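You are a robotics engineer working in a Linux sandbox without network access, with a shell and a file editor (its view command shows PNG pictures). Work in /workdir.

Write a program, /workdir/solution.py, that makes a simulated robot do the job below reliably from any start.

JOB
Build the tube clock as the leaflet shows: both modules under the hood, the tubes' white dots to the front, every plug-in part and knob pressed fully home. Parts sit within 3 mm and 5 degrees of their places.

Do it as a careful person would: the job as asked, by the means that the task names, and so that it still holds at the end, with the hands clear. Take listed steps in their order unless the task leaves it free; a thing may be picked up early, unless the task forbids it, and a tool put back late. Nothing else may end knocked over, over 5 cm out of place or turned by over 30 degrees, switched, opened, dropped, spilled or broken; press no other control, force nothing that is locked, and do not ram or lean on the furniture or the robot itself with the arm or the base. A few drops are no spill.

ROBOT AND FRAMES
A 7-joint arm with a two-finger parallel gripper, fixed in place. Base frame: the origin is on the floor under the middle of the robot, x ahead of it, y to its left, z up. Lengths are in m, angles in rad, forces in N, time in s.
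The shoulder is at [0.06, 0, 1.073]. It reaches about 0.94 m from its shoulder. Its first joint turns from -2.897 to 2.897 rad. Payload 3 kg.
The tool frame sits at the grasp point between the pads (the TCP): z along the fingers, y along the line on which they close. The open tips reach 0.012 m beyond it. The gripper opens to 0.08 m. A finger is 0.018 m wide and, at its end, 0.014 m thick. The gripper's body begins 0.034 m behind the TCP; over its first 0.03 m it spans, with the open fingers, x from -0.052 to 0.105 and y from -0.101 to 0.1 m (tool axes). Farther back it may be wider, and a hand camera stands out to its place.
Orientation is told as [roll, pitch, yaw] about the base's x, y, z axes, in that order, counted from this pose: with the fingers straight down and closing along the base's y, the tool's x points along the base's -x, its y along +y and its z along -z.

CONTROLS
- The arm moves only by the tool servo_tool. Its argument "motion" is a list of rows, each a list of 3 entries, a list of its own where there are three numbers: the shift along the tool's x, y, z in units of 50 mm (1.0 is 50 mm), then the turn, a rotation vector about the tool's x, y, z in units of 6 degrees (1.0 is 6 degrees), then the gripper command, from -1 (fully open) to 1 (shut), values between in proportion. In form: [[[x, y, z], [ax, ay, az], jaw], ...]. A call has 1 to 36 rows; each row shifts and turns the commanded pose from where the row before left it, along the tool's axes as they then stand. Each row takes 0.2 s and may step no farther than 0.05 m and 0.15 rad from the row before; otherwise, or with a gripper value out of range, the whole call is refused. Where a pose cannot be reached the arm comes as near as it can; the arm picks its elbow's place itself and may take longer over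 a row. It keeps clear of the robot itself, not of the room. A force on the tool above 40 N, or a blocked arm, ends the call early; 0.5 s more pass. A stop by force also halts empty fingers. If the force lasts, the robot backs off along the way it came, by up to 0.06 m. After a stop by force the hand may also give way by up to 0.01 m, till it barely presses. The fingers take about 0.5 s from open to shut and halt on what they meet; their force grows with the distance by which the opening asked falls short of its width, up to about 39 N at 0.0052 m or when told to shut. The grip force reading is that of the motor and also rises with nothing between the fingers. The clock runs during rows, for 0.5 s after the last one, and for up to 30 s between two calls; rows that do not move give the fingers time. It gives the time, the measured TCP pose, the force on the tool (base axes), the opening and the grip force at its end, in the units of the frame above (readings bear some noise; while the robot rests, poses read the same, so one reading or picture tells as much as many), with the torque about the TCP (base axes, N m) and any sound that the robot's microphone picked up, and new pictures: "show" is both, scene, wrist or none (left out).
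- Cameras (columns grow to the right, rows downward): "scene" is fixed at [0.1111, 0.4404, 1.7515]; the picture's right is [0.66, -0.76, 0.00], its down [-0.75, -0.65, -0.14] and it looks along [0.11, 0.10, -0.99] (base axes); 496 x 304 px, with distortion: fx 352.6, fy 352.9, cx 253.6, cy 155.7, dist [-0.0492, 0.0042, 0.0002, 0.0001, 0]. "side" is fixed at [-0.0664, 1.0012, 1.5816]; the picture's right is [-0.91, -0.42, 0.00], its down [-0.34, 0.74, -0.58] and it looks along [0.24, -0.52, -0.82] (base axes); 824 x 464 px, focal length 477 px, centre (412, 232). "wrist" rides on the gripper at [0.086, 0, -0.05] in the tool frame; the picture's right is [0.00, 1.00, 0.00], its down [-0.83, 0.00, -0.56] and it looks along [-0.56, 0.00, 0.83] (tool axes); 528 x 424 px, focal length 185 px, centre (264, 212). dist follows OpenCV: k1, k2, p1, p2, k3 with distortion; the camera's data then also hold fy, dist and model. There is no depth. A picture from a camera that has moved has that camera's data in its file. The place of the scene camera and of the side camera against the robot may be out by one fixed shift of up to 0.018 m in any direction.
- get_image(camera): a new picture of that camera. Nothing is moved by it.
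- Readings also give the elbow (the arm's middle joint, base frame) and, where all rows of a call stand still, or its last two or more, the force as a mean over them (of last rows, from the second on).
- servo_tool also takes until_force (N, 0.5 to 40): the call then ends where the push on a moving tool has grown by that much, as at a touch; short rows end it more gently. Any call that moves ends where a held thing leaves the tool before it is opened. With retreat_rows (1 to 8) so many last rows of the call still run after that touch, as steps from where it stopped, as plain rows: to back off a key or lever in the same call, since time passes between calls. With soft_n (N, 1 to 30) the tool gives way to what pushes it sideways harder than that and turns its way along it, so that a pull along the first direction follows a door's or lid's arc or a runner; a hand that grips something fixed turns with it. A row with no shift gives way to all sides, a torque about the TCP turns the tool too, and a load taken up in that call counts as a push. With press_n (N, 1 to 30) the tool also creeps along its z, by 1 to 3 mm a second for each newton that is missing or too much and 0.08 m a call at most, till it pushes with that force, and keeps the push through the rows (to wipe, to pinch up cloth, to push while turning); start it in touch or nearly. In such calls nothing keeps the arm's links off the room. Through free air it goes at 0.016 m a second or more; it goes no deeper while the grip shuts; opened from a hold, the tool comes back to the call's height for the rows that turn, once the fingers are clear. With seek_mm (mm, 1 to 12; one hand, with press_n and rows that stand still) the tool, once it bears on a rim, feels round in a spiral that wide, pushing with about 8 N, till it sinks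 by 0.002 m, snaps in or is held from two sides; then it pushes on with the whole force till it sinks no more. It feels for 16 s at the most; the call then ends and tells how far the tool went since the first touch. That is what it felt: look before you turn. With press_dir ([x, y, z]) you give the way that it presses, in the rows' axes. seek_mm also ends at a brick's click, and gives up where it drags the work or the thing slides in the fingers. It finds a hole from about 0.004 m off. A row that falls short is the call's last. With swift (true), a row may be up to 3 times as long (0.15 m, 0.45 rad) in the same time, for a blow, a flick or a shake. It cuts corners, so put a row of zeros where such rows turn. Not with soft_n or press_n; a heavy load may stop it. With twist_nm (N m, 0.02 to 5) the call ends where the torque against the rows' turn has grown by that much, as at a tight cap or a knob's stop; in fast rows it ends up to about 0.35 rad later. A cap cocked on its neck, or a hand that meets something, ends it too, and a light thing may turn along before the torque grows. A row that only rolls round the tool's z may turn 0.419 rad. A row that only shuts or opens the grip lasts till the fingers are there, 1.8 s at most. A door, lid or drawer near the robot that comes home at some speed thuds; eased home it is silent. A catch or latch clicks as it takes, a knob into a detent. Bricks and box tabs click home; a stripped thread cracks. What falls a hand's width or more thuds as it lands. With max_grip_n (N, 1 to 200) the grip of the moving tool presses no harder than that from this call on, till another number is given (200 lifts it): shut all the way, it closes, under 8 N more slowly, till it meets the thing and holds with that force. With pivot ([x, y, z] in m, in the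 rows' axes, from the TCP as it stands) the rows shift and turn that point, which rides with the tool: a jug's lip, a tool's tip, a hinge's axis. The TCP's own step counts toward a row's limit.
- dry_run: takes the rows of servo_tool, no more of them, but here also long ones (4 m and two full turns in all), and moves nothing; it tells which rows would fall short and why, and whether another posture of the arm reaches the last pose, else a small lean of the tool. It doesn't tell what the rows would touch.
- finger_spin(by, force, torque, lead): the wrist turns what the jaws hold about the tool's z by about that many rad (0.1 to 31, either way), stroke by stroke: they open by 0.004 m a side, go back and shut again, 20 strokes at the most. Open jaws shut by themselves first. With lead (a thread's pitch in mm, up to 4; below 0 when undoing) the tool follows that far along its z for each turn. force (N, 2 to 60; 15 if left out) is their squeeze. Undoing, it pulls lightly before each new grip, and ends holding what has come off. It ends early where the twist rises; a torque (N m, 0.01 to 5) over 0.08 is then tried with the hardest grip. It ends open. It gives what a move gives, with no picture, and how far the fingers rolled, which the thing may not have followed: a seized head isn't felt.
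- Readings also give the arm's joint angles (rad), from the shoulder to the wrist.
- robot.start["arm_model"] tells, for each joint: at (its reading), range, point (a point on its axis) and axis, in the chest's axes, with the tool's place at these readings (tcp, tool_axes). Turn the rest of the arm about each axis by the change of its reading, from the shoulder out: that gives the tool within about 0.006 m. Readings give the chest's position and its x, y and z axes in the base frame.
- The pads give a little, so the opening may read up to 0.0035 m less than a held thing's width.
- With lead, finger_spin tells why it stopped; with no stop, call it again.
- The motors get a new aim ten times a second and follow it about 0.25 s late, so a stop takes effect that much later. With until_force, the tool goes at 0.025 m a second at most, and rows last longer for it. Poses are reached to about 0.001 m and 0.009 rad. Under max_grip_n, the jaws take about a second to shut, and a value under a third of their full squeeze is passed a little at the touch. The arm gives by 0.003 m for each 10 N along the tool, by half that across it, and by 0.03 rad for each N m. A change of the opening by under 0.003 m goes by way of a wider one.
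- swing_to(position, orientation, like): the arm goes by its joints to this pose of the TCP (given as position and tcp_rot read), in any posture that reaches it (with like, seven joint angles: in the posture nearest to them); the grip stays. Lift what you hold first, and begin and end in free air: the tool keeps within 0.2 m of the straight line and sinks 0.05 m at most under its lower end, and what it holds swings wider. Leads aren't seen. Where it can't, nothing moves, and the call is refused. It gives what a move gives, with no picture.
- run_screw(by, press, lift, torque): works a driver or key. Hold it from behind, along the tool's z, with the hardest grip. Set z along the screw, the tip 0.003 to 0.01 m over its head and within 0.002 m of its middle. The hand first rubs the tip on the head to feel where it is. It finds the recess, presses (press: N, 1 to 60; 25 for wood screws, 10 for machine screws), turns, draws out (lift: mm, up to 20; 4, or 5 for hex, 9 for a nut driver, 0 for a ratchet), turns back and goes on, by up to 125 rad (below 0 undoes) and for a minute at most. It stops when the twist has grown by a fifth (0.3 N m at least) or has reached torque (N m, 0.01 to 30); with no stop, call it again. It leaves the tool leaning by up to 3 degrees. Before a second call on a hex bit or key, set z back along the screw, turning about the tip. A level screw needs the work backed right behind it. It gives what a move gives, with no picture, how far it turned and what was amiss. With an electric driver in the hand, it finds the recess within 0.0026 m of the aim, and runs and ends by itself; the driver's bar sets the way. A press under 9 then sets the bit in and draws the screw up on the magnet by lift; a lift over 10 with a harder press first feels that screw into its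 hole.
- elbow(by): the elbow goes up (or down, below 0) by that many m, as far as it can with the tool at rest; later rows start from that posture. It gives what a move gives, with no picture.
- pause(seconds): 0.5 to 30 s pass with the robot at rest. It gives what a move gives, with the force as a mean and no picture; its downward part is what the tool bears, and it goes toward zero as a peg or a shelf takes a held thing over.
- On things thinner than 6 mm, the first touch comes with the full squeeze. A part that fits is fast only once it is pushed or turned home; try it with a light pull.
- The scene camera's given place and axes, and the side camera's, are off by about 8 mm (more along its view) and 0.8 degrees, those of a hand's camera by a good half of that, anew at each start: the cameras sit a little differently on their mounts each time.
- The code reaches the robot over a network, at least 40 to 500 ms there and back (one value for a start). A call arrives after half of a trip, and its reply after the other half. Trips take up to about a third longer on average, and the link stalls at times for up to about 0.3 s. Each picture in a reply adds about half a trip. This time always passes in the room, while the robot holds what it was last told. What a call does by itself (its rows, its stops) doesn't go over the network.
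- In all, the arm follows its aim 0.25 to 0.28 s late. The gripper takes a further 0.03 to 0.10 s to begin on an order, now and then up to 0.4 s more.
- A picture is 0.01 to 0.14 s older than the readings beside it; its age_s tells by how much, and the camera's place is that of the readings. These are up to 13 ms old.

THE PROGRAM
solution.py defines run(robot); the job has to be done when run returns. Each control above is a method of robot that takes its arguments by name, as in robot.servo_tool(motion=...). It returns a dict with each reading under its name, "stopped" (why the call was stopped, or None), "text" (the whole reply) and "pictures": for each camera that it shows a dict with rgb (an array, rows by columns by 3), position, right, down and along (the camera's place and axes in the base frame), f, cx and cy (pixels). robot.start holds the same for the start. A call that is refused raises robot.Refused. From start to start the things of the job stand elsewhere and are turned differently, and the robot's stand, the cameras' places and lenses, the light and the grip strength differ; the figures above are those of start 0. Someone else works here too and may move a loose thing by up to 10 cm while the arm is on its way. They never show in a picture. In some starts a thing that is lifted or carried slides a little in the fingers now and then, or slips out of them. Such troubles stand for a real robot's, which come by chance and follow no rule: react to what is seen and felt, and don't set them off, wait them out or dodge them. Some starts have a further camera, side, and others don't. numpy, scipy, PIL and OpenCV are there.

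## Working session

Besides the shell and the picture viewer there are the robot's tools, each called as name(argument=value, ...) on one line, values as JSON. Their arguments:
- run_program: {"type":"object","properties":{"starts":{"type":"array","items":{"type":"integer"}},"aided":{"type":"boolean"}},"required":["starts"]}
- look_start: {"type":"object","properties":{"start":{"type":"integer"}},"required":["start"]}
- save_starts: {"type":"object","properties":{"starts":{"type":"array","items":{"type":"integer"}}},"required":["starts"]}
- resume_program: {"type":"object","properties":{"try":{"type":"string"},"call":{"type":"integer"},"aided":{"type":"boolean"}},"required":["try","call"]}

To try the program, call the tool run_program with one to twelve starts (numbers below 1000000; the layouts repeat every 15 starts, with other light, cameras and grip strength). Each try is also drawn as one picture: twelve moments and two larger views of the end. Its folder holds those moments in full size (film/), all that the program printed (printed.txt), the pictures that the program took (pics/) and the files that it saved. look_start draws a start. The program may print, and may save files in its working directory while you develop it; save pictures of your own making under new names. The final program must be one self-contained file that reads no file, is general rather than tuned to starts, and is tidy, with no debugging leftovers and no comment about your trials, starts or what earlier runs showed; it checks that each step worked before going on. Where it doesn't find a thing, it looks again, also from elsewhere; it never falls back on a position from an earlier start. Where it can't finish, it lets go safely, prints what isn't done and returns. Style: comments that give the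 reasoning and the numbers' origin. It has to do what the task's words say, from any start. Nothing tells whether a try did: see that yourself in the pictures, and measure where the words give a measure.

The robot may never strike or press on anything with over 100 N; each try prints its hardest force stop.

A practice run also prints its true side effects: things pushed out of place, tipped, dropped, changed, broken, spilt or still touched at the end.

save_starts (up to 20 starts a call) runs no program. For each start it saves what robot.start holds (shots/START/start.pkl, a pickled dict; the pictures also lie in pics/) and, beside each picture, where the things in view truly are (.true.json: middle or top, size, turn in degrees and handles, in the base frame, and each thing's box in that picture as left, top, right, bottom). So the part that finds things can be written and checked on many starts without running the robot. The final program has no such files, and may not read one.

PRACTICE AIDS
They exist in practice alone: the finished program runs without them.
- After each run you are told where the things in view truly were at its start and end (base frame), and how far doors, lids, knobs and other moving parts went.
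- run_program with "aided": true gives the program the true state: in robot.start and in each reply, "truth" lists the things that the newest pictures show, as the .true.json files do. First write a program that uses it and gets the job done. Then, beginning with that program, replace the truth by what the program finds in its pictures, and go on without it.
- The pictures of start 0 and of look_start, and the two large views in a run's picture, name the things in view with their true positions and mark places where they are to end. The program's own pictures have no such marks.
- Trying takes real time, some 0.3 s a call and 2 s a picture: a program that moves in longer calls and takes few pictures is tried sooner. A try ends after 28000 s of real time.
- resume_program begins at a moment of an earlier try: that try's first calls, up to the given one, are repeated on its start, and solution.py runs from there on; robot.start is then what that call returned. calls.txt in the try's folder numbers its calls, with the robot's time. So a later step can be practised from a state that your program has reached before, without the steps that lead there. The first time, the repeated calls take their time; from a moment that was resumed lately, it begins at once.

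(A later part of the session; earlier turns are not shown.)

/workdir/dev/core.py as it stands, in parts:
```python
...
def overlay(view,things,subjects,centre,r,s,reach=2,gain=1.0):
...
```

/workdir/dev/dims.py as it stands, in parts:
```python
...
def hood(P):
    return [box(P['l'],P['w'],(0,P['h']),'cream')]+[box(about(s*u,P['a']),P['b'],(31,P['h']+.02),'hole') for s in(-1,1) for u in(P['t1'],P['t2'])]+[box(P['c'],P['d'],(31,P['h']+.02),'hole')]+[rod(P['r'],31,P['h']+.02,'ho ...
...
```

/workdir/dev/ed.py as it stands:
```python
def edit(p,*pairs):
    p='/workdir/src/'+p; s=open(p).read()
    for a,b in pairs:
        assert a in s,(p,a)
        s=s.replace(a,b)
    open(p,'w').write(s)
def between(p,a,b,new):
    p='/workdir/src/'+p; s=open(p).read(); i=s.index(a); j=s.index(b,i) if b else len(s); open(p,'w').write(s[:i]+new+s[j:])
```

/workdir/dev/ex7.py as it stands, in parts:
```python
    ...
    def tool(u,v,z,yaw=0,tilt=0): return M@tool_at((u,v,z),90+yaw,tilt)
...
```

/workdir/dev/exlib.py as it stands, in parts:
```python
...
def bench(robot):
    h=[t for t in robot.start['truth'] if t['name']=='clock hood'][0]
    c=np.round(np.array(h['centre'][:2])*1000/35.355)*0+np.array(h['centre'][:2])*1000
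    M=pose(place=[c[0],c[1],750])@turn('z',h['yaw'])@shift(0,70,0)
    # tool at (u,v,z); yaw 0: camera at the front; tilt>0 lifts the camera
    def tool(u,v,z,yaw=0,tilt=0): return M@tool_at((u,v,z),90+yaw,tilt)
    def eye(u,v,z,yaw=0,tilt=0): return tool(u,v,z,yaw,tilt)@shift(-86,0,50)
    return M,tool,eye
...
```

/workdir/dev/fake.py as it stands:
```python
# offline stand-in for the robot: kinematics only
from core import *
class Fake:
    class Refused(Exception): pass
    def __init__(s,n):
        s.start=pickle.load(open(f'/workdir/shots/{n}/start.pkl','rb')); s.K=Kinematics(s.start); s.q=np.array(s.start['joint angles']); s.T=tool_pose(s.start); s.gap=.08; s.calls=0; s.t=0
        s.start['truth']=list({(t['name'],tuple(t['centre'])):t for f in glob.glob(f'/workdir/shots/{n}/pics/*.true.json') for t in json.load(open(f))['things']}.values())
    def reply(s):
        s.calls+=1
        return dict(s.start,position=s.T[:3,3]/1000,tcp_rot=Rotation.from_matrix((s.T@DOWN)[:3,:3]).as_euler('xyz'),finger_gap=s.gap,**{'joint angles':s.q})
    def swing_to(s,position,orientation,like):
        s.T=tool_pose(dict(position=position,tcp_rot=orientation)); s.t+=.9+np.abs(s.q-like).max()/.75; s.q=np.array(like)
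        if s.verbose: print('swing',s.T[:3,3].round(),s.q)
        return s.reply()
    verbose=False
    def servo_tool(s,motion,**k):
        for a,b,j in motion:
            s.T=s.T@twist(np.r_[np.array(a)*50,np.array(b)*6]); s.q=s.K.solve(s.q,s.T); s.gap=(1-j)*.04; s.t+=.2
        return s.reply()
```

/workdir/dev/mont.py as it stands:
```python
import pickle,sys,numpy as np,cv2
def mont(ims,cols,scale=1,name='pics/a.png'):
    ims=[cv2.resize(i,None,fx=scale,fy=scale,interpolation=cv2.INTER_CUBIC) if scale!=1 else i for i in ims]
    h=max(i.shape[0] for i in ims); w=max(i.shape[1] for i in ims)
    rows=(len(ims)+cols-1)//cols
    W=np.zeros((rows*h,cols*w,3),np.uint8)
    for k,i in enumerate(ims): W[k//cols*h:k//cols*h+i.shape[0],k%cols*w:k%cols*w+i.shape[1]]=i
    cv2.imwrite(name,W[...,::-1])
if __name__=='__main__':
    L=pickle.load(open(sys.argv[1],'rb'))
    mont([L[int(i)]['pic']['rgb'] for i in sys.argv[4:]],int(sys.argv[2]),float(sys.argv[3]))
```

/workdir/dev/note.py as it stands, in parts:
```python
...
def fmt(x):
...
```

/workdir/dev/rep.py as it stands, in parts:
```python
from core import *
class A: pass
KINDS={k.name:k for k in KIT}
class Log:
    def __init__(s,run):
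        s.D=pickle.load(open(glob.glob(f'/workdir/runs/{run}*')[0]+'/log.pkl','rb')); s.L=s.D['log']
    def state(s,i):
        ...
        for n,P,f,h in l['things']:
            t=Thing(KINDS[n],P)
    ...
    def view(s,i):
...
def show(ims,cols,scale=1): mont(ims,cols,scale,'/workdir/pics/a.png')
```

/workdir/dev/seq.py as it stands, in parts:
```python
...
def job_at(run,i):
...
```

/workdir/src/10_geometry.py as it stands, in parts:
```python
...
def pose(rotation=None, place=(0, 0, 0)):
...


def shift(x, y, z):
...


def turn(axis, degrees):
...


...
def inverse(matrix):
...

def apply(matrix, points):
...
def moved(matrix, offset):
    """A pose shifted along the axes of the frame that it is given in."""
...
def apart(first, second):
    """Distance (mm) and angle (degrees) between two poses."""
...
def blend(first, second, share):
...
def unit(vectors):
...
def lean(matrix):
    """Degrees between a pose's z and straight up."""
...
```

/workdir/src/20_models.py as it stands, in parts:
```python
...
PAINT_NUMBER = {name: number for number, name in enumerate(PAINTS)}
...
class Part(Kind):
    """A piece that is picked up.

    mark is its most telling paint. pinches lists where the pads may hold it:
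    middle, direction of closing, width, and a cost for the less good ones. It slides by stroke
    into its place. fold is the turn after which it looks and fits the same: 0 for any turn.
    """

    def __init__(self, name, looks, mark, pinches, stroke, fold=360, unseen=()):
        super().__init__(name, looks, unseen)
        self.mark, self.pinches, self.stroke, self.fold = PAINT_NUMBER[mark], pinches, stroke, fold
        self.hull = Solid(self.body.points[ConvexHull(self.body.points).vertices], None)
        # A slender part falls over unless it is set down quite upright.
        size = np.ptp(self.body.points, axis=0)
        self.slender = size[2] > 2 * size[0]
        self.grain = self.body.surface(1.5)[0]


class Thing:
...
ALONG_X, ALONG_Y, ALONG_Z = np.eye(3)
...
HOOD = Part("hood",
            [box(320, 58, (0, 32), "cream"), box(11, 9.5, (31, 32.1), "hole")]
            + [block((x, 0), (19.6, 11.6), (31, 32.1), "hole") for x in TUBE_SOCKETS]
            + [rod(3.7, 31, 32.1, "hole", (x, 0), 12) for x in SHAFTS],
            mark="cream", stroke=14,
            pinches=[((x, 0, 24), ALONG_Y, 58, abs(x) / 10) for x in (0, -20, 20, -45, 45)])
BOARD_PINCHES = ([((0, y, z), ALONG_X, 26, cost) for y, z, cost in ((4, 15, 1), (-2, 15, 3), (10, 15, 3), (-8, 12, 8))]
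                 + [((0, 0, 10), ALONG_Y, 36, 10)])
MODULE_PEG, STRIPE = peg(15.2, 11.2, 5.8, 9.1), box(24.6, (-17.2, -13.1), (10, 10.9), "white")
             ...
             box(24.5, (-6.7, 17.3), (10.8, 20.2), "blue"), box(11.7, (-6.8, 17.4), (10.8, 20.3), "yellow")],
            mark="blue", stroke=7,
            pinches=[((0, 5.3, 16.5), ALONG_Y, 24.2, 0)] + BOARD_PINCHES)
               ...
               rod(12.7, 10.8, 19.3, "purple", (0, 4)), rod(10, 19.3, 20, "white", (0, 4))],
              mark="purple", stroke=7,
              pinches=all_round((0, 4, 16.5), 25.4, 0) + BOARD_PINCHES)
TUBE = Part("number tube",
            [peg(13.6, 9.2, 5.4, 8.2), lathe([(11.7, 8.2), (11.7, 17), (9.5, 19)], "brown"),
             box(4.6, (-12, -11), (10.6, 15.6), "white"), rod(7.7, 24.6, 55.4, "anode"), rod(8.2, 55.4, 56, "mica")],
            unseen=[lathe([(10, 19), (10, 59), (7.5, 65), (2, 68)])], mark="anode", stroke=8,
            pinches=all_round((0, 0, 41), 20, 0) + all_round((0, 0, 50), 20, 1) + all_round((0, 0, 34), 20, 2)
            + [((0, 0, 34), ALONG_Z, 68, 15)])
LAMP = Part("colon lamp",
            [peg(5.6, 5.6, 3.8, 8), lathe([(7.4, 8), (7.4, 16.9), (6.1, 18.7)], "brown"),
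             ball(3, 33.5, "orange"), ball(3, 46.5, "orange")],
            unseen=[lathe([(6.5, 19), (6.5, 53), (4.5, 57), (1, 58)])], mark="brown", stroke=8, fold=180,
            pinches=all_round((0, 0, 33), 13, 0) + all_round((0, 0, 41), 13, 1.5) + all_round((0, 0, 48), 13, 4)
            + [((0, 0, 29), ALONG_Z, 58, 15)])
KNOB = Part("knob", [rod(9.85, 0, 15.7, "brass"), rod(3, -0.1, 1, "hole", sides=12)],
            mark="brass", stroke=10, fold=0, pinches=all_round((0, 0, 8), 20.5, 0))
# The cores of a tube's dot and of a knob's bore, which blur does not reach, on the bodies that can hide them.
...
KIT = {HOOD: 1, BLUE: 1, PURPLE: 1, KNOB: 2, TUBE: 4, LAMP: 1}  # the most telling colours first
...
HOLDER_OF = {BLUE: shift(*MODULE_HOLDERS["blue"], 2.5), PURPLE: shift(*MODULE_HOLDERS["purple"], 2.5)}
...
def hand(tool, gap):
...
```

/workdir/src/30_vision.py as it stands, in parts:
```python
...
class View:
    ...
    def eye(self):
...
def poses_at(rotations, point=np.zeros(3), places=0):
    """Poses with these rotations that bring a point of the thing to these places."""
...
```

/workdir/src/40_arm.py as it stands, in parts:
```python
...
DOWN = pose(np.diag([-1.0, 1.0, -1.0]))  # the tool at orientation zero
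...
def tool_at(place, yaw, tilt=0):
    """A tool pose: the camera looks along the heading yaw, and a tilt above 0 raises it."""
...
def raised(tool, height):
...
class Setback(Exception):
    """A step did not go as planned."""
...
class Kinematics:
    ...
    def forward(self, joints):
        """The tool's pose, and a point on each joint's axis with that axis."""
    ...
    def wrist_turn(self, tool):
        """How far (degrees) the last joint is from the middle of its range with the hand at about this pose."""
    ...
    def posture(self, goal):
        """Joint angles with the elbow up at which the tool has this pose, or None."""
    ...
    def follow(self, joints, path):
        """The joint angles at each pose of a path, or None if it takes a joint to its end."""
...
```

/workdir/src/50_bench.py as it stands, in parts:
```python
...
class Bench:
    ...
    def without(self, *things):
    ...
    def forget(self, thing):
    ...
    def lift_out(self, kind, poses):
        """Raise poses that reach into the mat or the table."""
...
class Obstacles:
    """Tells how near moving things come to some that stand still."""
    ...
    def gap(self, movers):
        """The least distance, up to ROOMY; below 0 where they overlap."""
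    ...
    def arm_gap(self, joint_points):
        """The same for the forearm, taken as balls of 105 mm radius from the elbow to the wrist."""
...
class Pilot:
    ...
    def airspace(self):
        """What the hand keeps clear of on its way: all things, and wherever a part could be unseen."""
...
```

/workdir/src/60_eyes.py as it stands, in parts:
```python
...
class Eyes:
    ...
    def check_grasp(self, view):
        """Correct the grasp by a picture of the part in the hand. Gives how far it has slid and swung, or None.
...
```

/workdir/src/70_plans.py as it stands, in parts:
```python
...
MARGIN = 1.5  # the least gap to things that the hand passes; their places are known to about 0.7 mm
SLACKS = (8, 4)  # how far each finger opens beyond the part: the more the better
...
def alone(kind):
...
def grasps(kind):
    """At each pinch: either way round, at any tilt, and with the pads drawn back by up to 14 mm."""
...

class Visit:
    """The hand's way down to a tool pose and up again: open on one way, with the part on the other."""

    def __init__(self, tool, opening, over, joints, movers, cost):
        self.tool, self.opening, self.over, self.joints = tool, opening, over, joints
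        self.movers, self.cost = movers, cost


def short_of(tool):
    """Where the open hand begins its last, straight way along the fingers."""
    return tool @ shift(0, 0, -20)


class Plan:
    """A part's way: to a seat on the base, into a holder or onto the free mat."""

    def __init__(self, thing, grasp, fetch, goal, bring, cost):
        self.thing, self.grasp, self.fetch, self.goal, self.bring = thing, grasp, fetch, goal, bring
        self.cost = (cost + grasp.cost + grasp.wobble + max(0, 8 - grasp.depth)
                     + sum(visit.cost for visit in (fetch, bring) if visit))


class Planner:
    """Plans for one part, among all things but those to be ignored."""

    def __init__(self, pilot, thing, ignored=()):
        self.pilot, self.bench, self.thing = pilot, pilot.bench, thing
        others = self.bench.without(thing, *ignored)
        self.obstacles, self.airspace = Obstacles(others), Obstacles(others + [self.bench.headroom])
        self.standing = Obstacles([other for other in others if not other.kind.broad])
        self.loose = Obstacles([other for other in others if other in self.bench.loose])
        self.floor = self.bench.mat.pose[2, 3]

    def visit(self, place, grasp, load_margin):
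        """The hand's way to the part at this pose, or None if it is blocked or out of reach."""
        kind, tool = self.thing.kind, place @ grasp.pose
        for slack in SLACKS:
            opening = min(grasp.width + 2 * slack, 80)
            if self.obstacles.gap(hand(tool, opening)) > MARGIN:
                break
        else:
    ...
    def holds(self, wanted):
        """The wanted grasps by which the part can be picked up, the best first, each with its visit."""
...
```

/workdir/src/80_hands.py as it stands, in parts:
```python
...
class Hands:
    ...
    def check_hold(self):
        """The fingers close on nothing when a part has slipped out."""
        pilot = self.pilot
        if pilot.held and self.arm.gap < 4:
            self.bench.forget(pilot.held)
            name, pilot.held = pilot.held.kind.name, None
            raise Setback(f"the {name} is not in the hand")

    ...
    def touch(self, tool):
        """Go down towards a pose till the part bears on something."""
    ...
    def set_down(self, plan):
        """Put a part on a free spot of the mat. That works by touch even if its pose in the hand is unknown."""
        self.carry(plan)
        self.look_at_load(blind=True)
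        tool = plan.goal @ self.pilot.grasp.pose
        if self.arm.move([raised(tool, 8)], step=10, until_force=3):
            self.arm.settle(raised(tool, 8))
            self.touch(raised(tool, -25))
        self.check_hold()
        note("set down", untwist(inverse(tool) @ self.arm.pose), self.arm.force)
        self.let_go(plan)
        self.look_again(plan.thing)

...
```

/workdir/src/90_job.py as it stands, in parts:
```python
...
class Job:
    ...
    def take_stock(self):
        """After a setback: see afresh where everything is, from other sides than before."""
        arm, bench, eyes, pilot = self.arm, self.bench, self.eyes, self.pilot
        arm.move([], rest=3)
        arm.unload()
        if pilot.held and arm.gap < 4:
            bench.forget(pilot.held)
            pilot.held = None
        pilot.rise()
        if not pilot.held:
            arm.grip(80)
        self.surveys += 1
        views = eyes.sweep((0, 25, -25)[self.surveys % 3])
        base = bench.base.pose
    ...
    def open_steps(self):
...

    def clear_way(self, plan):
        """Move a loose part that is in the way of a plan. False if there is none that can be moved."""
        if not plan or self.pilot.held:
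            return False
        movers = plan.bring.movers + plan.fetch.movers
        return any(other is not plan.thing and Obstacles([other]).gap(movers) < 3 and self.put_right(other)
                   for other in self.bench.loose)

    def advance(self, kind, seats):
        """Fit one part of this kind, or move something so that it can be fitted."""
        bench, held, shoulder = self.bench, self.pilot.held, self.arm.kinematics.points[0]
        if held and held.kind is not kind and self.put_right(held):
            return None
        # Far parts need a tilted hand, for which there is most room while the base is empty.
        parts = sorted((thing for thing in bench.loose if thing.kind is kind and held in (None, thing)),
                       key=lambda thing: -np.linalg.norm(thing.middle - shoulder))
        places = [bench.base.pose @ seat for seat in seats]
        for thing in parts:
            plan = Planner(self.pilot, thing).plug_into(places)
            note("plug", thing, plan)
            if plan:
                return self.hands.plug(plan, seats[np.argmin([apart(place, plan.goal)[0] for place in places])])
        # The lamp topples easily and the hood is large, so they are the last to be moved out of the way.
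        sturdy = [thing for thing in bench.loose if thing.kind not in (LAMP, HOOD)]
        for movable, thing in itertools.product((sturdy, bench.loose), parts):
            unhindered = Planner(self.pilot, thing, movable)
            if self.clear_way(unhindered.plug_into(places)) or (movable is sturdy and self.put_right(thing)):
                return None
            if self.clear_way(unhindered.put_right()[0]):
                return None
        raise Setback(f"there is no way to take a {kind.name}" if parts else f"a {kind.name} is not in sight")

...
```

```bash
cd /workdir && sed -n '/838\/326\/90 *fine/,$p' runs/023_start77/notes.txt | grep -v -E "detail|quality|watch -0.0|hood 0\.|found|base 0|carried|in hand|pressed|touch|confirm|gripped" | sed -e 's/  */ /g' | cut -c1-200 | head -32; echo; sed -n '/1455\/546\/162 plug/,$p' runs/023_start82/notes.txt | grep -E "SETB|base|STOP" | cut -c1-170; grep -E "959/389/101|1068/429" runs/023_start82/notes.txt | cut -c1-150
```

```text
838/326/90 fine <purple (-224.8 -82.6 7.6) t47.8 y-0.2 err(-0.1 -0.1 -0.5) t48 y0> True
838/326/90 plug <purple (-224.8 -82.6 7.6) t47.8 y-0.2 err(-0.1 -0.1 -0.5) t48 y0> None
838/326/90 put right <purple (-224.8 -82.6 7.6) t47.8 y-0.2 err(-0.1 -0.1 -0.5) t48 y0> [cost 6.7 tcp(0 4 24.5) tilt 0 (y-170 t48 o41 c0.8) -> (-225 -85 2.5) t0 (y-165 t0 o41 c0.0)] True
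874/342/92 -> <purple (-225.1 -85.3 97.9) t0.2 y0.1 err(-0.5 0.2 1) t1 y0> 1.58
889/349/93 -> <purple (-224.5 -86.1 2.4) t0.3 y0.1 err(-0.5 0.1 0.4) t0 y0> 1.59
895/352/94 sits 0.81 0.72 <purple (-224.6 -85.5 2.5) t0.2 y0.2 err(0.14 0.09 -0.3) t0 y0>
895/352/94 plug <purple (-224.6 -85.5 2.5) t0.2 y0.2 err(0.14 0.09 -0.3) t0 y0> [cost 5.4 tcp(0 4 24.5) tilt 0 (y105 t0 o41 c0.0) -> (112.1 60 26) t0 (y105 t0 o41 c0.0)]
922/364/96 -> <purple (111.4 59.5 90.8) t0.9 y0.2 err(-0.38 0.39 0.02) t0 y0> 1.69
936/371/96 home 18 0.69 0.27 (-0.9 -2.1 15.7) (-0.04 0.1 0) ['snap']
943/375/97 sits 0.81 1.26 <purple (112.3 60.1 26.4) t0.4 y-0.2 err(0.45 0.06 -0.46) t0 y0>
943/375/97 plug <hood (40.1 -117.2 0.2) t0.2 y0.3 err(0.4 -0.4 -0.6) t0 y0> [cost 1.1 tcp(0 0 24) tilt 0 (y90 t0 o74 c0.0) -> (-0.9 60.5 22) t0 (y90 t0 o74 c0.0)]
965/387/98 HEARD thud
967/388/98 SETBACK the hood is not in the hand (18.2 -22.7 125.9) (0.17 0.09 -0.07) 0.00
1002/405/105 hood <hood (17.8 -29.9 0.3) t0.2 y-0.2 err(0 -0.3 -0.5) t0 y0>
1002/405/105 plug <hood (17.8 -29.9 0.3) t0.2 y-0.2 err(0 -0.3 -0.5) t0 y0> [cost 7.5 tcp(0 0 36) tilt 0 (y90 t0 o74 c2.8) -> (0.2 60.2 22) t0 (y90 t0 o74 c0.0)]
1043/417/107 -> <hood (0.2 59.5 102.5) t0.6 y-0.1 err(0.04 0.48 0.29) t1 y0> 1.45
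1056/423/108 -> <hood (0.5 60.2 22.6) t0.6 y-0.5 err(0.26 -0.05 0.18) t1 y0> 1.43
1061/426/109 sits 1.00 1.48 <hood (0.8 60.4 22.6) t0.1 y0.1 err(-0.03 -0.45 -0.24) t0 y0>
1061/426/109 plug <colon (-109.9 146.1 0.5) t0.0 y-29.0 err(0.29 -0.29 -0.35) t0 y-131> [cost 2.4 tcp(0 0 33) tilt 0 (y31 t0 o29 c0.0) -> (-0.4 60.2 46) t0 (y60 t0 o29 c0.0)]
1085/437/110 INJECT drop colon lamp 0.04
1086/438/110 HEARD thud
1088/439/110 SETBACK the colon lamp is not in the hand (-105.8 143 129.3) (0.17 -0.07 -0.09) 0.20
1123/457/117 hood <hood (0.4 60.6 22.3) t0.3 y0.2 err(-0.4 -0.3 -0.48) t0 y0>
1123/457/117 seed colon lamp (-108 180 -2) 0.46
1156/464/120 fine <colon (-115 168.7 -1.4) t90.9 y-50.7 err(0.25 0 0.31) t93 y132> True
1156/464/120 plug <colon (-115 168.7 -1.4) t90.9 y-50.7 err(0.25 0 0.31) t93 y132> None
1156/464/120 put right <colon (-115 168.7 -1.4) t90.9 y-50.7 err(0.25 0 0.31) t93 y132> None False
1156/464/120 SETBACK there is no way to take a colon lamp (-146 150.9 110.7) (0.11 -0.08 0.02) 79.90
1222/482/127 hood <hood (0.6 60.6 22.1) t0.3 y0.2 err(-0.3 -0.3 -0.7) t0 y0>
1222/482/127 plug <colon (-115 168.7 -1.4) t90.9 y-50.7 err(0.25 0 0.31) t93 y132> None
1222/482/127 put right <colon (-115 168.7 -1.4) t90.9 y-50.7 err(0.25 0 0.31) t93 y132> None False
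1222/482/127 SETBACK there is no way to take a colon lamp (235.9 -86 213.9) (0.12 0.23 0.18) 79.90

1489/550/163 SETBACK the hand met something: stopped in row 5: the force on the t (112.1 63.2 78.7) (-1 -0.5 2.1) 40.90
1530/571/170 base 0.44 0.52
1600/589/175 SETBACK the purple module has slid by 4 mm and swung by 47 degrees (-224.8 -80.9 122.3) (-0.13 -0.05 -0.27) 22.40
1673/616/181 SETBACK the hand met something: stopped in row 9: the force on the t (-226.7 -81.8 44.5) (0.9 0.4 2.5) 24.80
1711/633/188 base 0.57 0.27
1964/723/211 confirm base 0.39 (-0.2 -0.6 0 0 0 0.2)
1964/723/211 SETBACK the base has been moved (66.8 51 119.3) (0.16 -0.02 -0.16) 23.10
1997/739/218 base 0.56 0.27
959/389/101 base 0.49 0.52
959/389/101 hood 0.74 <hood (-26 6.6 21) t10.5 y-16.3 err(-2.7 0.8 -5.8) t25 y-16>
959/389/101 hood <hood (-22.3 9.5 27.9) t24.6 y-16.1 err(-0.01 -0.04 -0.02) t25 y-16>
959/389/101   watch -0.45 59.68 <purple (92.2 -16.2 26) t0.0 y-17.2 err(-19.4 -75.7 -0.5) t0 y2>
959/389/101 seed purple module (116 64 26) 0.59
1068/429/117 base 0.44 0.50
1068/429/117 hood 0.82 <hood (-24.2 8.2 22.5) t17.7 y-16.4 err(-1.6 0.4 -4.8) t25 y-16>
1068/429/117 hood <hood (-22.3 9.7 28) t24.9 y-16.1 err(-0.04 0.01 0.07) t25 y-16>
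1068/429/117 seed purple module (104 64 26) 0.56
```

View /workdir/runs/023_start82/film.png

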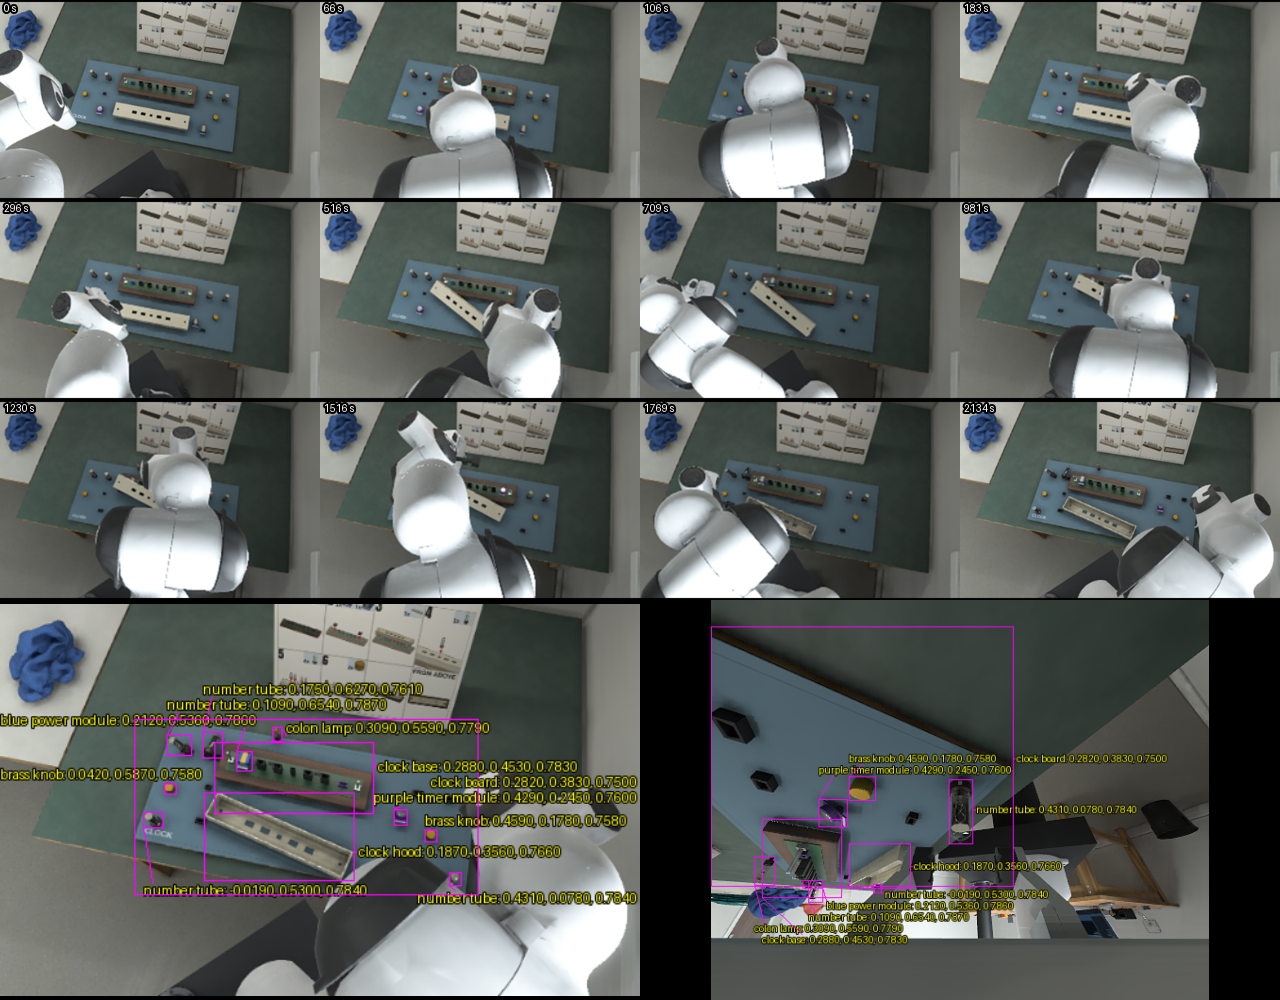

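```bash
cd /workdir/dev && cat > /tmp/a.py <<'EOF'
from rep import *
import core
L=Log('023_start77'); ims=[]
for i in (55,83):
    e,b=L.state(i); v=L.view(i); t=e.pilot.held
    print(fmt(t)); ims.append(overlay(v,b.things,[t],t.middle,(50,60),3.2))
    e.check_grasp(v); print(fmt(t)); ims.append(overlay(v,b.things,[t],t.middle,(50,60),3.2))
show(ims,4)
from seq import *
job,L=job_at('023_start77',125); b=job.bench
print(fmt(b.leaflet)); t=[t for t in b.loose if t.kind is LAMP][0]; print(fmt(t), (inverse(b.mat.pose)@t.pose)[:3,2])
P=Planner(job.pilot,t); t0=time.time(); H=list(itertools.islice(P.holds(lambda g:True),30)); print(len(H),time.time()-t0)
for g,v in H[:8]: print(fmt(g.pose[:3,3]),g.tilt,lean(v.tool@DOWN))
EOF
PYTHONPATH=. OMP_NUM_THREADS=1 python3 /tmp/a.py
```

```text
Traceback (most recent call last):
  File "/tmp/a.py", line 1, in <module>
    from rep import *
  File "/workdir/dev/rep.py", line 1, in <module>
    from core import *
  File "/workdir/dev/core.py", line 3, in <module>
    from mont import mont
  File "/workdir/dev/mont.py", line 1, in <module>
    import pickle,sys,numpy as np,cv2
ModuleNotFoundError: No module named 'cv2'
```

View /workdir/pics/a.png

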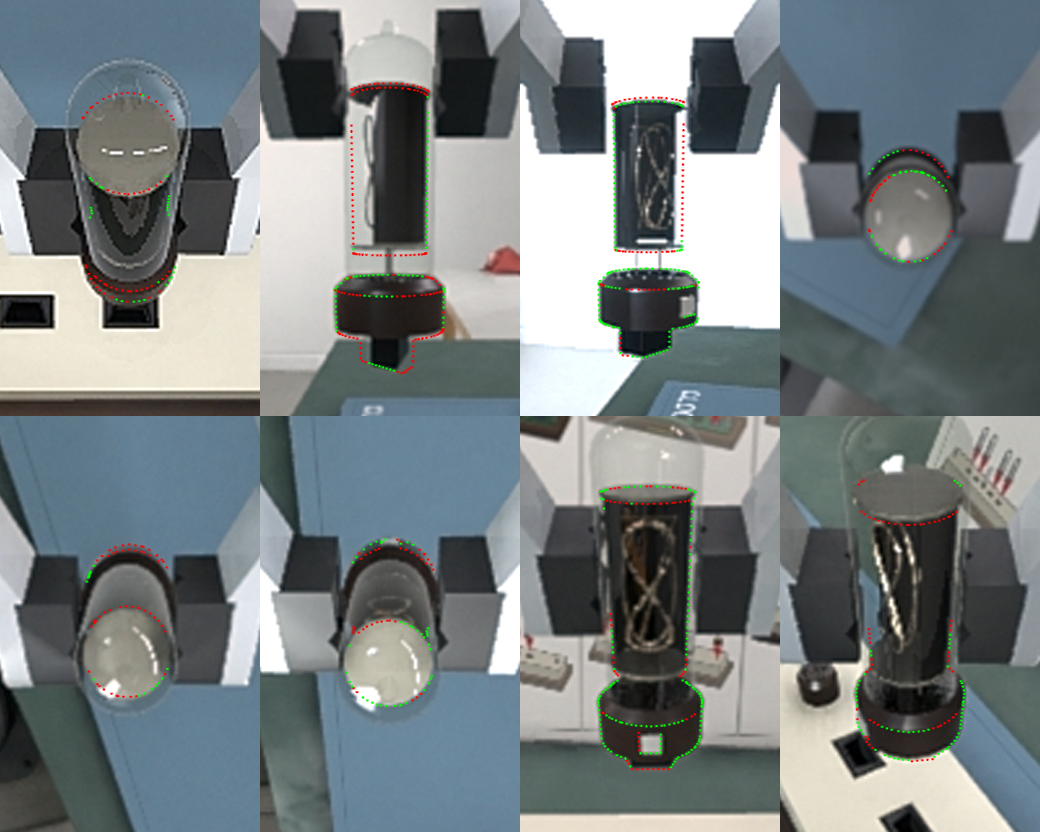

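```bash
cd /workdir/dev && cp /tmp/a.py a.py && OMP_NUM_THREADS=1 python3 a.py
```

```text
<blue (225.4 -85.5 97.6) t0.1 y0.2 err(0.4 -1.4 2.9) t4 y0>
 in hand 0.81 (0 0.1 6.2 0.1 -1.6 -0.3)
<blue (225.5 -86.1 91.6) t1.4 y0.5 err(0.6 -1.6 -3.1) t4 y0>
<purple (-225.5 -84.8 96.9) t0.4 y0.2 err(0 -1.3 -1.9) t2 y0>
 in hand 0.43 (0 0.1 1.4 0.2 8.2 0)
<purple (-225.5 -86.9 96.2) t8.4 y0.2 err(0 -2 -2.7) t2 y0>
<leaflet (-71.1 324.9 -4.2) t0.0 y16.3>
<colon (-115 168.7 -1.4) t90.9 y-50.7 err(17.9 40.3 -31.7) t0 y-131> [ 0.79  0.62 -0.02]
0 1.8930838108062744
```

View /workdir/pics/a.png

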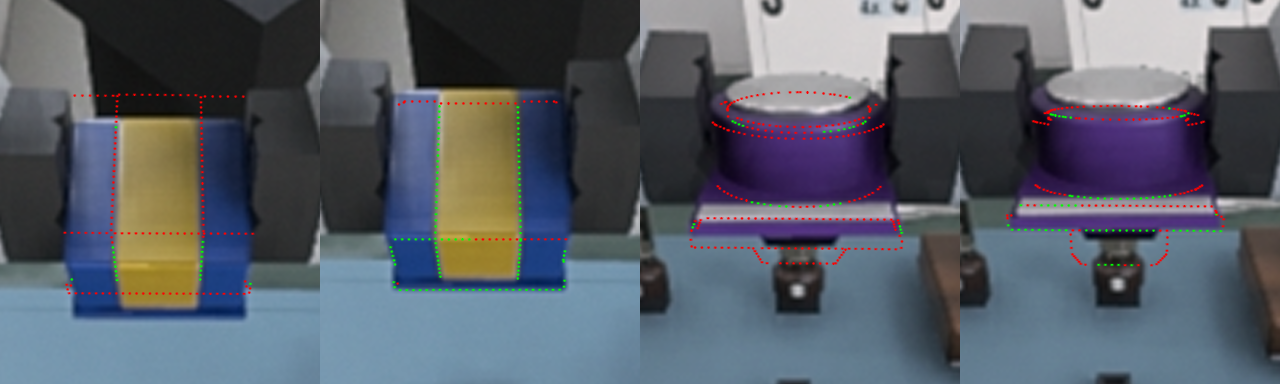

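```bash
cd /workdir/dev && cat > e.py <<'EOF'
from ed import *
edit('20_models.py',
('''    into its place. fold is the turn after which it looks and fits the same: 0 for any turn.
    """

    def __init__(self, name, looks, mark, pinches, stroke, fold=360, unseen=()):
''','''    into its place. fold is the turn after which it looks and fits the same: 0 for any turn.
    tips are the leans under which, let go on the mat, it falls from its head onto its side and from
    its side towards upright: those that bring its middle over the edge it rests on, less 6 degrees.
    """

    def __init__(self, name, looks, mark, pinches, stroke, fold=360, tips=(), unseen=()):
'''),
('''        self.mark, self.pinches, self.stroke, self.fold = PAINT_NUMBER[mark], pinches, stroke, fold
''','''        self.mark, self.pinches, self.stroke = PAINT_NUMBER[mark], pinches, stroke
        self.fold, self.tips = fold, tips
'''),
('''        # A slender part falls over unless it is set down quite upright.
        size = np.ptp(self.body.points, axis=0)
        self.slender = size[2] > 2 * size[0]
''',''),
('''                 + [((0, 0, 10), ALONG_Y, 36, 10)])''','''                 + [((0, 0, 10), ALONG_Y, 36, 10), ((0, 0, 3), ALONG_Y, 5.8, 2), ((0, 2, 3), ALONG_X, 15.2, 6)])'''),
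('mark="blue", stroke=7,','mark="blue", stroke=7, tips=(107, 66),'),
('mark="purple", stroke=7,','mark="purple", stroke=7, tips=(107, 66),'),
('stroke=10, fold=0, pinches','stroke=10, fold=0, tips=(122, 45), pinches'),
)
between('70_plans.py','class Visit:',None,'''class Visit:
    """The hand's way down to a tool pose and up again: open on one way, with the part on the other."""

    def __init__(self, tool, opening, over, joints, blockers, cost):
        self.tool, self.opening, self.over, self.joints = tool, opening, over, joints
        self.blockers, self.cost = blockers, cost


def short_of(tool):
    """Where the open hand begins its last, straight way along the fingers."""
    return tool @ shift(0, 0, -20)


def lowest(tools, gap):
    """The height of the hand's lowest corner, for one tool pose or many."""
    corners = np.vstack([apply(piece.pose, piece.kind.body.points) for piece in hand(np.eye(4), gap)])
    return (tools[..., 2, :3] @ corners.T).min(axis=-1) + tools[..., 2, 3]


class Plan:
    """A part's way: to a seat on the base, into a holder or onto the free mat."""

    def __init__(self, thing, grasp, fetch, goal, bring, cost):
        self.thing, self.grasp, self.fetch, self.goal, self.bring = thing, grasp, fetch, goal, bring
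        visits = [visit for visit in (fetch, bring) if visit]
        self.blockers = [other for visit in visits for other in visit.blockers]
        self.cost = cost + grasp.cost + grasp.wobble + max(0, 8 - grasp.depth) + sum(visit.cost for visit in visits)


class Planner:
    """Plans for one part. Things that are named as movable may be in the way, at a cost."""

    def __init__(self, pilot, thing, movable=()):
        self.pilot, self.bench, self.thing = pilot, pilot.bench, thing
        others = self.bench.without(thing, *movable)
        self.obstacles, self.airspace = Obstacles(others), Obstacles(others + [self.bench.headroom])
        self.standing = Obstacles([other for other in others if not other.kind.broad])
        self.loose = Obstacles([other for other in others if other in self.bench.loose])
        self.movable = {other: Obstacles([other]) for other in movable if other is not thing}
        self.floor = self.bench.mat.pose[2, 3]

    def visit(self, place, grasp, neighbours, load_margin):
        """The hand's way to the part at this pose, or None if it is blocked or out of reach."""
        kind, tool = self.thing.kind, place @ grasp.pose
        for slack in SLACKS:
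            opening = min(grasp.width + 2 * slack, 80)
            if self.obstacles.gap(hand(tool, opening)) > MARGIN:
                break
        else:
            return None
        load = [Thing(kind, raised(place, height)) for height in (4, 15, 30, 50)]
        if neighbours.gap(load) < load_margin:
            return None
        for height in range(50, 200, 15):
            over = raised(tool, height)
            if self.airspace.gap(hand(over, opening) + [Thing(kind, raised(place, height))]) > 18:
                break
        else:
            return None
        way = [blend(over, short_of(tool), share) for share in (0.4, 0.7, 1)] + [tool]
        passing_by = [piece for step in way for piece in hand(step, opening)]
        itself = [Thing(piece.kind, inverse(place) @ piece.pose) for piece in passing_by]
        # However a part has come to sit in the hand, the fingers can leave it.
        if self.obstacles.gap(passing_by) < MARGIN or (not self.pilot.held and alone(kind).gap(itself) < 0.4):
            return None
        kinematics = self.pilot.kinematics
        joints = kinematics.posture(over)
        down = None if joints is None else kinematics.follow(joints, way)
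        if down is None or self.obstacles.arm_gap(kinematics.forward(down[-1])[1]) < 5:
            return None
        blockers = [other for other, near in self.movable.items()
                    if near.gap(passing_by) < MARGIN or near.gap(load) < load_margin]
        failures = sum(np.all(np.less(apart(tool, other), (15, 20))) for other in self.pilot.tried)
        # Room about the fingers is worth a little, not to repeat what has failed more, and to leave
        # other parts alone most: above all the lamp, which topples easily, and the large hood.
        cost = (max(0, 8 - self.standing.gap(hand(tool, opening))) / 2 + 2 * failures
                + sum(30 if other.kind in (LAMP, HOOD) else 15 for other in blockers))
        return Visit(tool, opening, over, joints, blockers, cost)

    def holds(self, wanted):
        """The wanted grasps by which the part can be picked up, the best first, each with its visit."""
        if self.pilot.held:
            if wanted(self.pilot.grasp):
                yield self.pilot.grasp, None
            return
        place, choice = self.thing.pose, grasps(self.thing.kind)
        tools = place @ np.array([grasp.pose for grasp in choice])
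        slant = np.degrees(np.arccos(np.clip(-tools[:, 2, 2], -1, 1)))
        order = np.argsort([grasp.cost for grasp in choice] + slant / 20, kind="stable")
        # The table is 10 mm under the mat's top.
        for i in order[((slant < 80) & (lowest(tools, 20) > self.floor - 10))[order]]:
            visit = wanted(choice[i]) and choice[i].is_sound and self.visit(place, choice[i], self.loose, -MARGIN)
            if visit:
                yield choice[i], visit

    def best(self, wanted, goals, neighbours, load_margin, tries):
        """The best of the first few plans; goals(grasp) gives poses for the part, each with a cost."""
        found, visits = [], {}
        for grasp, fetch in itertools.islice(self.holds(wanted), tries):
            for goal, cost in goals(grasp):
                # A round part gives the same pose of the tool in many ways.
                key = (np.round((goal @ grasp.pose)[:3] * [20, 20, 20, 1]) + 0.0).tobytes(), grasp.width
                if key not in visits:
                    visits[key] = self.visit(goal, grasp, neighbours, load_margin)
                if visits[key]:
                    found.append(Plan(self.thing, grasp, fetch, goal, visits[key], cost))
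                    break
            if len(found) >= (60 if self.movable else 20):
                break
        return min(found, key=lambda plan: plan.cost, default=None)

    def plug_into(self, places):
        """A plan to one of these places."""
        kind = self.thing.kind
        turns = range(0, 360, kind.fold or 15)

        def firm(grasp):
            """The arm presses well only within about 30 degrees of the fingers' line."""
            return grasp.tilt < 33 and grasp.wobble < 2.6

        def goals(grasp):
            options = [(place @ turn("z", angle), rank) for rank, place in enumerate(places) for angle in turns]
            # A lamp's peg is all but hidden, so the wrist must be free to feel for its turn at the socket.
            weight = 10 if kind is LAMP else 1
            return sorted(((goal, 3 * rank + weight * self.wrist_strain(goal @ grasp.pose)) for goal, rank in options),
                          key=lambda option: option[1])

        return self.best(firm, goals, self.loose, 3, 400) if self.thing.oriented else None

    def wrist_strain(self, tool):
        """0 with the last joint in the middle of its range, 2 near its ends."""
        return abs(self.pilot.kinematics.wrist_turn(tool)) / 90

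    @functools.cached_property
    def spots(self):
        """Free places in the mat's frame, the best first: far from other things and within easy reach."""
        grid = np.mgrid[-320:321:40, -110:111:37, 8:9].reshape(3, -1).T
        points = apply(self.bench.mat.pose, grid)
        room = np.array([np.linalg.norm(self.standing.points - point, axis=1).min() for point in points])
        reach = np.linalg.norm((points - self.pilot.kinematics.points[0])[:, :2], axis=1)
        cost = np.maximum(75 - room, 0) / 5 + np.maximum(np.abs(reach - 560) - 90, 0) / 15
        cost += 5 * (np.linalg.norm((points - self.thing.middle)[:, :2], axis=1) < 50)  # its present place was no good
        return [(grid[i], cost[i]) for i in np.argsort(cost)[:30] if room[i] > 35]

    def set_down(self, least, most):
        """A plan to put the part on the free mat, so that it leans by an angle within these bounds."""
        kind, mat = self.thing.kind, self.bench.mat.pose
        tilted = np.array([tool_at((0, 0, 0), 0, tilt) for tilt in range(-30, 76, 5)])

        @functools.cache
        def stances(grasp):
            """Poses over the origin, each with a cost, at which the part touches the mat and the hand does not."""
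            places = np.concatenate([[np.eye(4)], tilted @ inverse(grasp.pose)])
            leans = np.degrees(np.arccos(np.clip(places[:, 2, 2], -1, 1)))
            found = []
            for place in places[(leans >= least) & (leans <= most) & ((places @ grasp.pose)[:, 2, 2] < -0.1)]:
                place = moved(place, -apply(place, kind.body.middle))
                place = raised(place, -apply(place, kind.hull.points)[:, 2].min())
                # A squat part that is to tip over anyway may be let go a few mm over the mat.
                hover = max(MARGIN + 0.5 - lowest(place @ grasp.pose, grasp.width + 2 * SLACKS[0]), 0)
                if hover <= (6 if kind.tips and most > 1 else 0):
                    found.append((raised(place, hover), lean(place) / 5 + hover))
            return sorted(found, key=lambda stance: stance[1])[:2]

        def goals(grasp):
            for (place, awkward), (point, cost) in itertools.product(stances(grasp), self.spots):
                options = [shift(*point[:2], 0) @ turn("z", yaw) @ place for yaw in range(0, 360, 30)]
                # All of it comes to rest on the mat, and the hood keeps its front to the front.
                options = [mat @ option for option in options if (kind is not HOOD or option[0, 0] > 0.8)
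                           and (np.abs(apply(option, kind.hull.points)[:, :2]) < (350, 145)).all()]
                # With the wrist a quarter turn from its middle, a lying part can next be taken either way round.
                strain = int(lean(place) > 80)
                for goal in sorted(options, key=lambda option: abs(self.wrist_strain(option @ grasp.pose) - strain)):
                    yield goal, cost + awkward

        return self.best(stances, goals, self.standing, 15, 60)

    def put_right(self):
        """A plan that leaves the part easier to take, or at least elsewhere."""
        thing, kind = self.thing, self.thing.kind
        # A module tips over on its peg; its holder keeps it upright.
        holder = self.bench.mat.pose @ HOLDER_OF[kind] if kind in HOLDER_OF else None
        plan = self.plug_into([holder]) if holder is not None and apart(holder, thing.pose)[0] > 3 else None
        if plan:
            return plan, True
        # A squat part is turned upright by stages; a slender one may only stand or lie.
        stages = [(0, tip) for tip in sorted(kind.tips) if tip < lean(thing.pose)]
        for leans in [(0, 0.1), *stages, (85, 100) if kind in (TUBE, LAMP) else (0, 180)]:
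            plan = self.set_down(*leans)
            if plan:
                return plan, False
        return None, False
''')
edit('80_hands.py',
('''            self.touch(raised(tool, -25))
''','''            # The hand itself stays off the mat.
            self.touch(raised(tool, -min(lowest(tool, self.arm.gap) - self.bench.mat.pose[2, 3], 25)))
'''),
('pilot.held and self.arm.gap < 4','pilot.held and self.arm.gap < 2'))
between('90_job.py','    def clear_way','    def advance','''    def clear_way(self, plan):
        """Move a loose part that is in the way of a plan. False if there is none that can be moved."""
        return bool(plan) and not self.pilot.held and any(self.put_right(other) for other in plan.blockers)

''')
between('90_job.py','        # The lamp topples easily and','        raise Setback(f"there is no way to take','''        for thing in parts:
            unhindered = Planner(self.pilot, thing, bench.loose)
            plan = unhindered.plug_into(places)
            # It is better to move one small neighbour than to take this part twice.
            easy = plan and len(plan.blockers) == 1 and plan.blockers[0].kind not in (LAMP, HOOD)
            if ((easy and self.clear_way(plan)) or self.put_right(thing) or self.clear_way(plan)
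                    or self.clear_way(unhindered.put_right()[0])):
                return None
''')
edit('90_job.py',('pilot.held and arm.gap < 4','pilot.held and arm.gap < 2'))
EOF
python3 e.py && cat > mc.py <<'EOF'
# offline drops: mc.py KIND seed count
from seq import *
import core, collections
from scipy.optimize import minimize
RUNS=['018_start0','022_start52','022_start59','022_start56','022_start65','022_start72','022_start73','021_start47','019_start33','019_start39','021_start55','018_start4','018_start8','019_start35','021_start51']
def rest(kind,P):
    arms=kind.hull.points-kind.grain.mean(0); d=-P[2,:3].copy(); R=P[:3,:3].copy(); m=np.zeros(3)
    if lean(P)<1.5 and kind not in HOLDER_OF: return P
    for step in np.geomspace(.02,.001,1500):
        low=arms[(arms@d).argmax()]; g=unit(low-(low@d)*d); d2=unit(d-step*g)
        R=R@Rotation.from_rotvec(np.cross(d2,d)).as_matrix(); d=d2
    Q=poses_at(R[None],kind.body.middle,apply(P,kind.body.middle))[0]
    return Q
def floor(b,kind,P): return b.lift_out(kind,raised(P,-200)[None])[0]@np.eye(4)+shift(0,0,1)-np.eye(4)
def trial(kind,rng,verbose=False):
    run=RUNS[rng.integers(len(RUNS))]; L=Log(run)
    idx=[i for i,l in enumerate(L.L) if any(t[3] and t[0]==kind.name for t in l['things'])]
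    i=int(rng.choice(idx)); job,L=job_at(run,i); b=job.bench; t=[t for t in b.loose if t.kind is kind and any(h and np.allclose(P,t.pose) for n,P,f,h in L.L[i]['things'])][0]
    origin=L.L[i-1]['T'][:3,3]; goal=L.L[i]['T'][:3,3]
    others=Obstacles([o for o in b.without(t) if not o.kind.broad]+[b.leaflet])
    for _ in range(200):
        s=rng.choice([0,0,rng.random()]); c=origin*(1-s)+goal*s+np.r_[rng.normal(0,45 if kind in (TUBE,LAMP) else 25,2),0]
        P=floor(b,kind,rest(kind,poses_at(Rotation.random(1,random_state=rng).as_matrix(),kind.body.middle,c)[0])); t.pose=P
        q=apply(inverse(b.mat.pose),t.middle); pts=np.abs(apply(inverse(b.mat.pose)@P,kind.hull.points))
        on=(pts[:,0]<360)&(pts[:,1]<150)
        if others.gap([t])>0.3 and q[1]>-150 and (on.all() or not on.any()): break
    t.oriented=kind is not TUBE; start=fmt(t).split(' err')[0]; steps=[]
    def done(plan,seat=None):
        u=plan.thing; u.pose=plan.goal; job.pilot.tried+=[plan.fetch.tool,plan.bring.tool]
        if seat is not None: b.forget(u); b.fitted[u]=seat; steps.append('FIT' if u is t else 'fit'); job.pilot.tried=[]
        else: steps.append('holder')
    def down(plan):
        u=plan.thing; u.pose=floor(b,u.kind,rest(u.kind,plan.goal)); u.oriented=lean(u.pose)<5 or u.kind is not TUBE; job.pilot.tried+=[plan.fetch.tool,plan.bring.tool]
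        steps.append(f"{'' if u is t else u.kind.name[:4]+':'}{lean(plan.goal):.0f}>{lean(u.pose):.0f}")
    job.hands.plug,job.hands.set_down=done,down
    if hasattr(Hands,'turn_round'):
        def tr(thing,visit,place): thing.pose=place; steps.append('turn')
        job.hands.turn_round=tr
    t0=time.time()
    try:
        while t not in b.fitted and len(steps)<14: job.advance(*job.open_steps()[0])
    except Setback as s: steps.append('STUCK '+fmt(t).split(' err')[0])
    print('ok  ' if t in b.fitted else 'FAIL',run[9:],start,*steps,'%.0fs'%(time.time()-t0),flush=True)
    return job,t
if __name__=='__main__':
    if len(sys.argv)<5: core.note=lambda *a:None
    for kind in [k for k in KIT if any(w in k.name for w in sys.argv[1].split(','))]:
        for n in range(int(sys.argv[2]),int(sys.argv[2])+int(sys.argv[3])):
            print(n,end=' '); trial(kind,np.random.default_rng(n))
EOF
(OMP_NUM_THREADS=1 timeout 560 python3 mc.py purple 0 14 > /tmp/mc1 2>&1 & OMP_NUM_THREADS=1 timeout 560 python3 mc.py knob 100 14 > /tmp/mc2 2>&1; wait); cat /tmp/mc1 /tmp/mc2 | cut -c1-200
```

```text
0 ok   8 <purple (-236 -51.3 20) t180.0 y-124.4 105>92 40>59 35>37 FIT 10s
1 FAIL 47 <purple (-200.2 -88.9 13.3) t91.7 y112.9 hood:0>0 STUCK <purple (-200.2 -88.9 13.3) t91.7 y112.9 21s
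2 ok   8 <purple (-320.2 -59.8 13.3) t91.6 y9.8 knob:0>0 35>37 FIT 10s
3 ok   8 <purple (-223.7 -57.6 1.5) t31.0 y-177.2 0>0 FIT 14s
4 ok   55 <purple (-248.4 -49.4 0) t0.0 y-20.6 FIT 3s
5 ok   55 <purple (-195.5 -88.7 13.3) t91.7 y-104.2 20>0 FIT 2s
6 ok   73 <purple (-267.3 -128.3 20) t180.0 y128.7 105>92 35>37 FIT 4s
7 ok   51 <purple (-216.6 -58.6 13.3) t91.6 y-128.1 20>0 FIT 3s
8 ok   55 <purple (-242.6 -111.7 20) t180.0 y61.7 105>92 20>0 FIT 4s
9 ok   73 <purple (-276.5 -87.9 20) t180.0 y-133.9 105>92 35>37 FIT 4s
10 ok   4 <purple (-179.1 -39.4 0) t0.0 y132.4 FIT 1s
11 ok   59 <purple (-194.5 -68.6 20) t180.0 y174.4 105>92 35>37 FIT 4s
12 ok   39 <purple (-238.3 16.2 13.3) t91.6 y68.8 75>59 numb:0>0 FIT 6s
13 FAIL 35 <purple (-115.2 -16.3 6.5) t59.3 y67.3 hood:0>0 hood:0>0 hood:0>0 hood:0>0 hood:0>0 hood:0>0 hood:0>0 hood:0>0 hood:0>0 hood:0>0 hood:0>0 hood:0>0 hood:0>0 hood:0>0 145s
100 ok   4 <knob (273.8 -11.7 9.8) t89.9 y121.4 15>0 FIT 2s
101 ok   65 <knob (-108 -111.3 9.8) t90.0 y178.9 35>0 FIT 2s
102 ok   73 <knob (-308.9 -49.2 0.1) t0.0 y-17.3 FIT 1s
103 ok   33 <knob (-312.8 -3.7 9.8) t89.9 y85.4 fit 30>0 FIT 2s
104 ok   55 <knob (259.4 -31.2 15.7) t179.9 y-138.1 120>90 15>0 FIT 4s
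105 ok   65 <knob (-122.6 -112.1 9.8) t90.1 y75.6 30>0 FIT 1s
106 ok   33 <knob (316.1 52.5 9.8) t90.1 y-86.3 35>0 FIT 2s
107 ok   52 <knob (260.3 21.4 9.8) t90.0 y-74.5 15>0 FIT 2s
108 ok   0 <knob (248.8 -13 15.7) t180.0 y-74.9 105>90 30>0 FIT 3s
109 ok   33 <knob (250.8 -21.3 9.8) t90.0 y23.9 35>0 FIT 2s
110 ok   33 <knob (306 -28.9 0.1) t0.0 y110.7 FIT 1s
111 ok   47 <knob (-302.7 -23.3 15.7) t180.0 y64.8 fit 120>90 30>0 FIT 5s
112 ok   59 <knob (-279.2 -32.9 15.7) t180.0 y-2.1 fit 120>90 30>0 FIT 5s
113 ok   65 <knob (-334 -29.7 15.7) t179.9 y135.5 fit 120>90 35>0 FIT 5s
```

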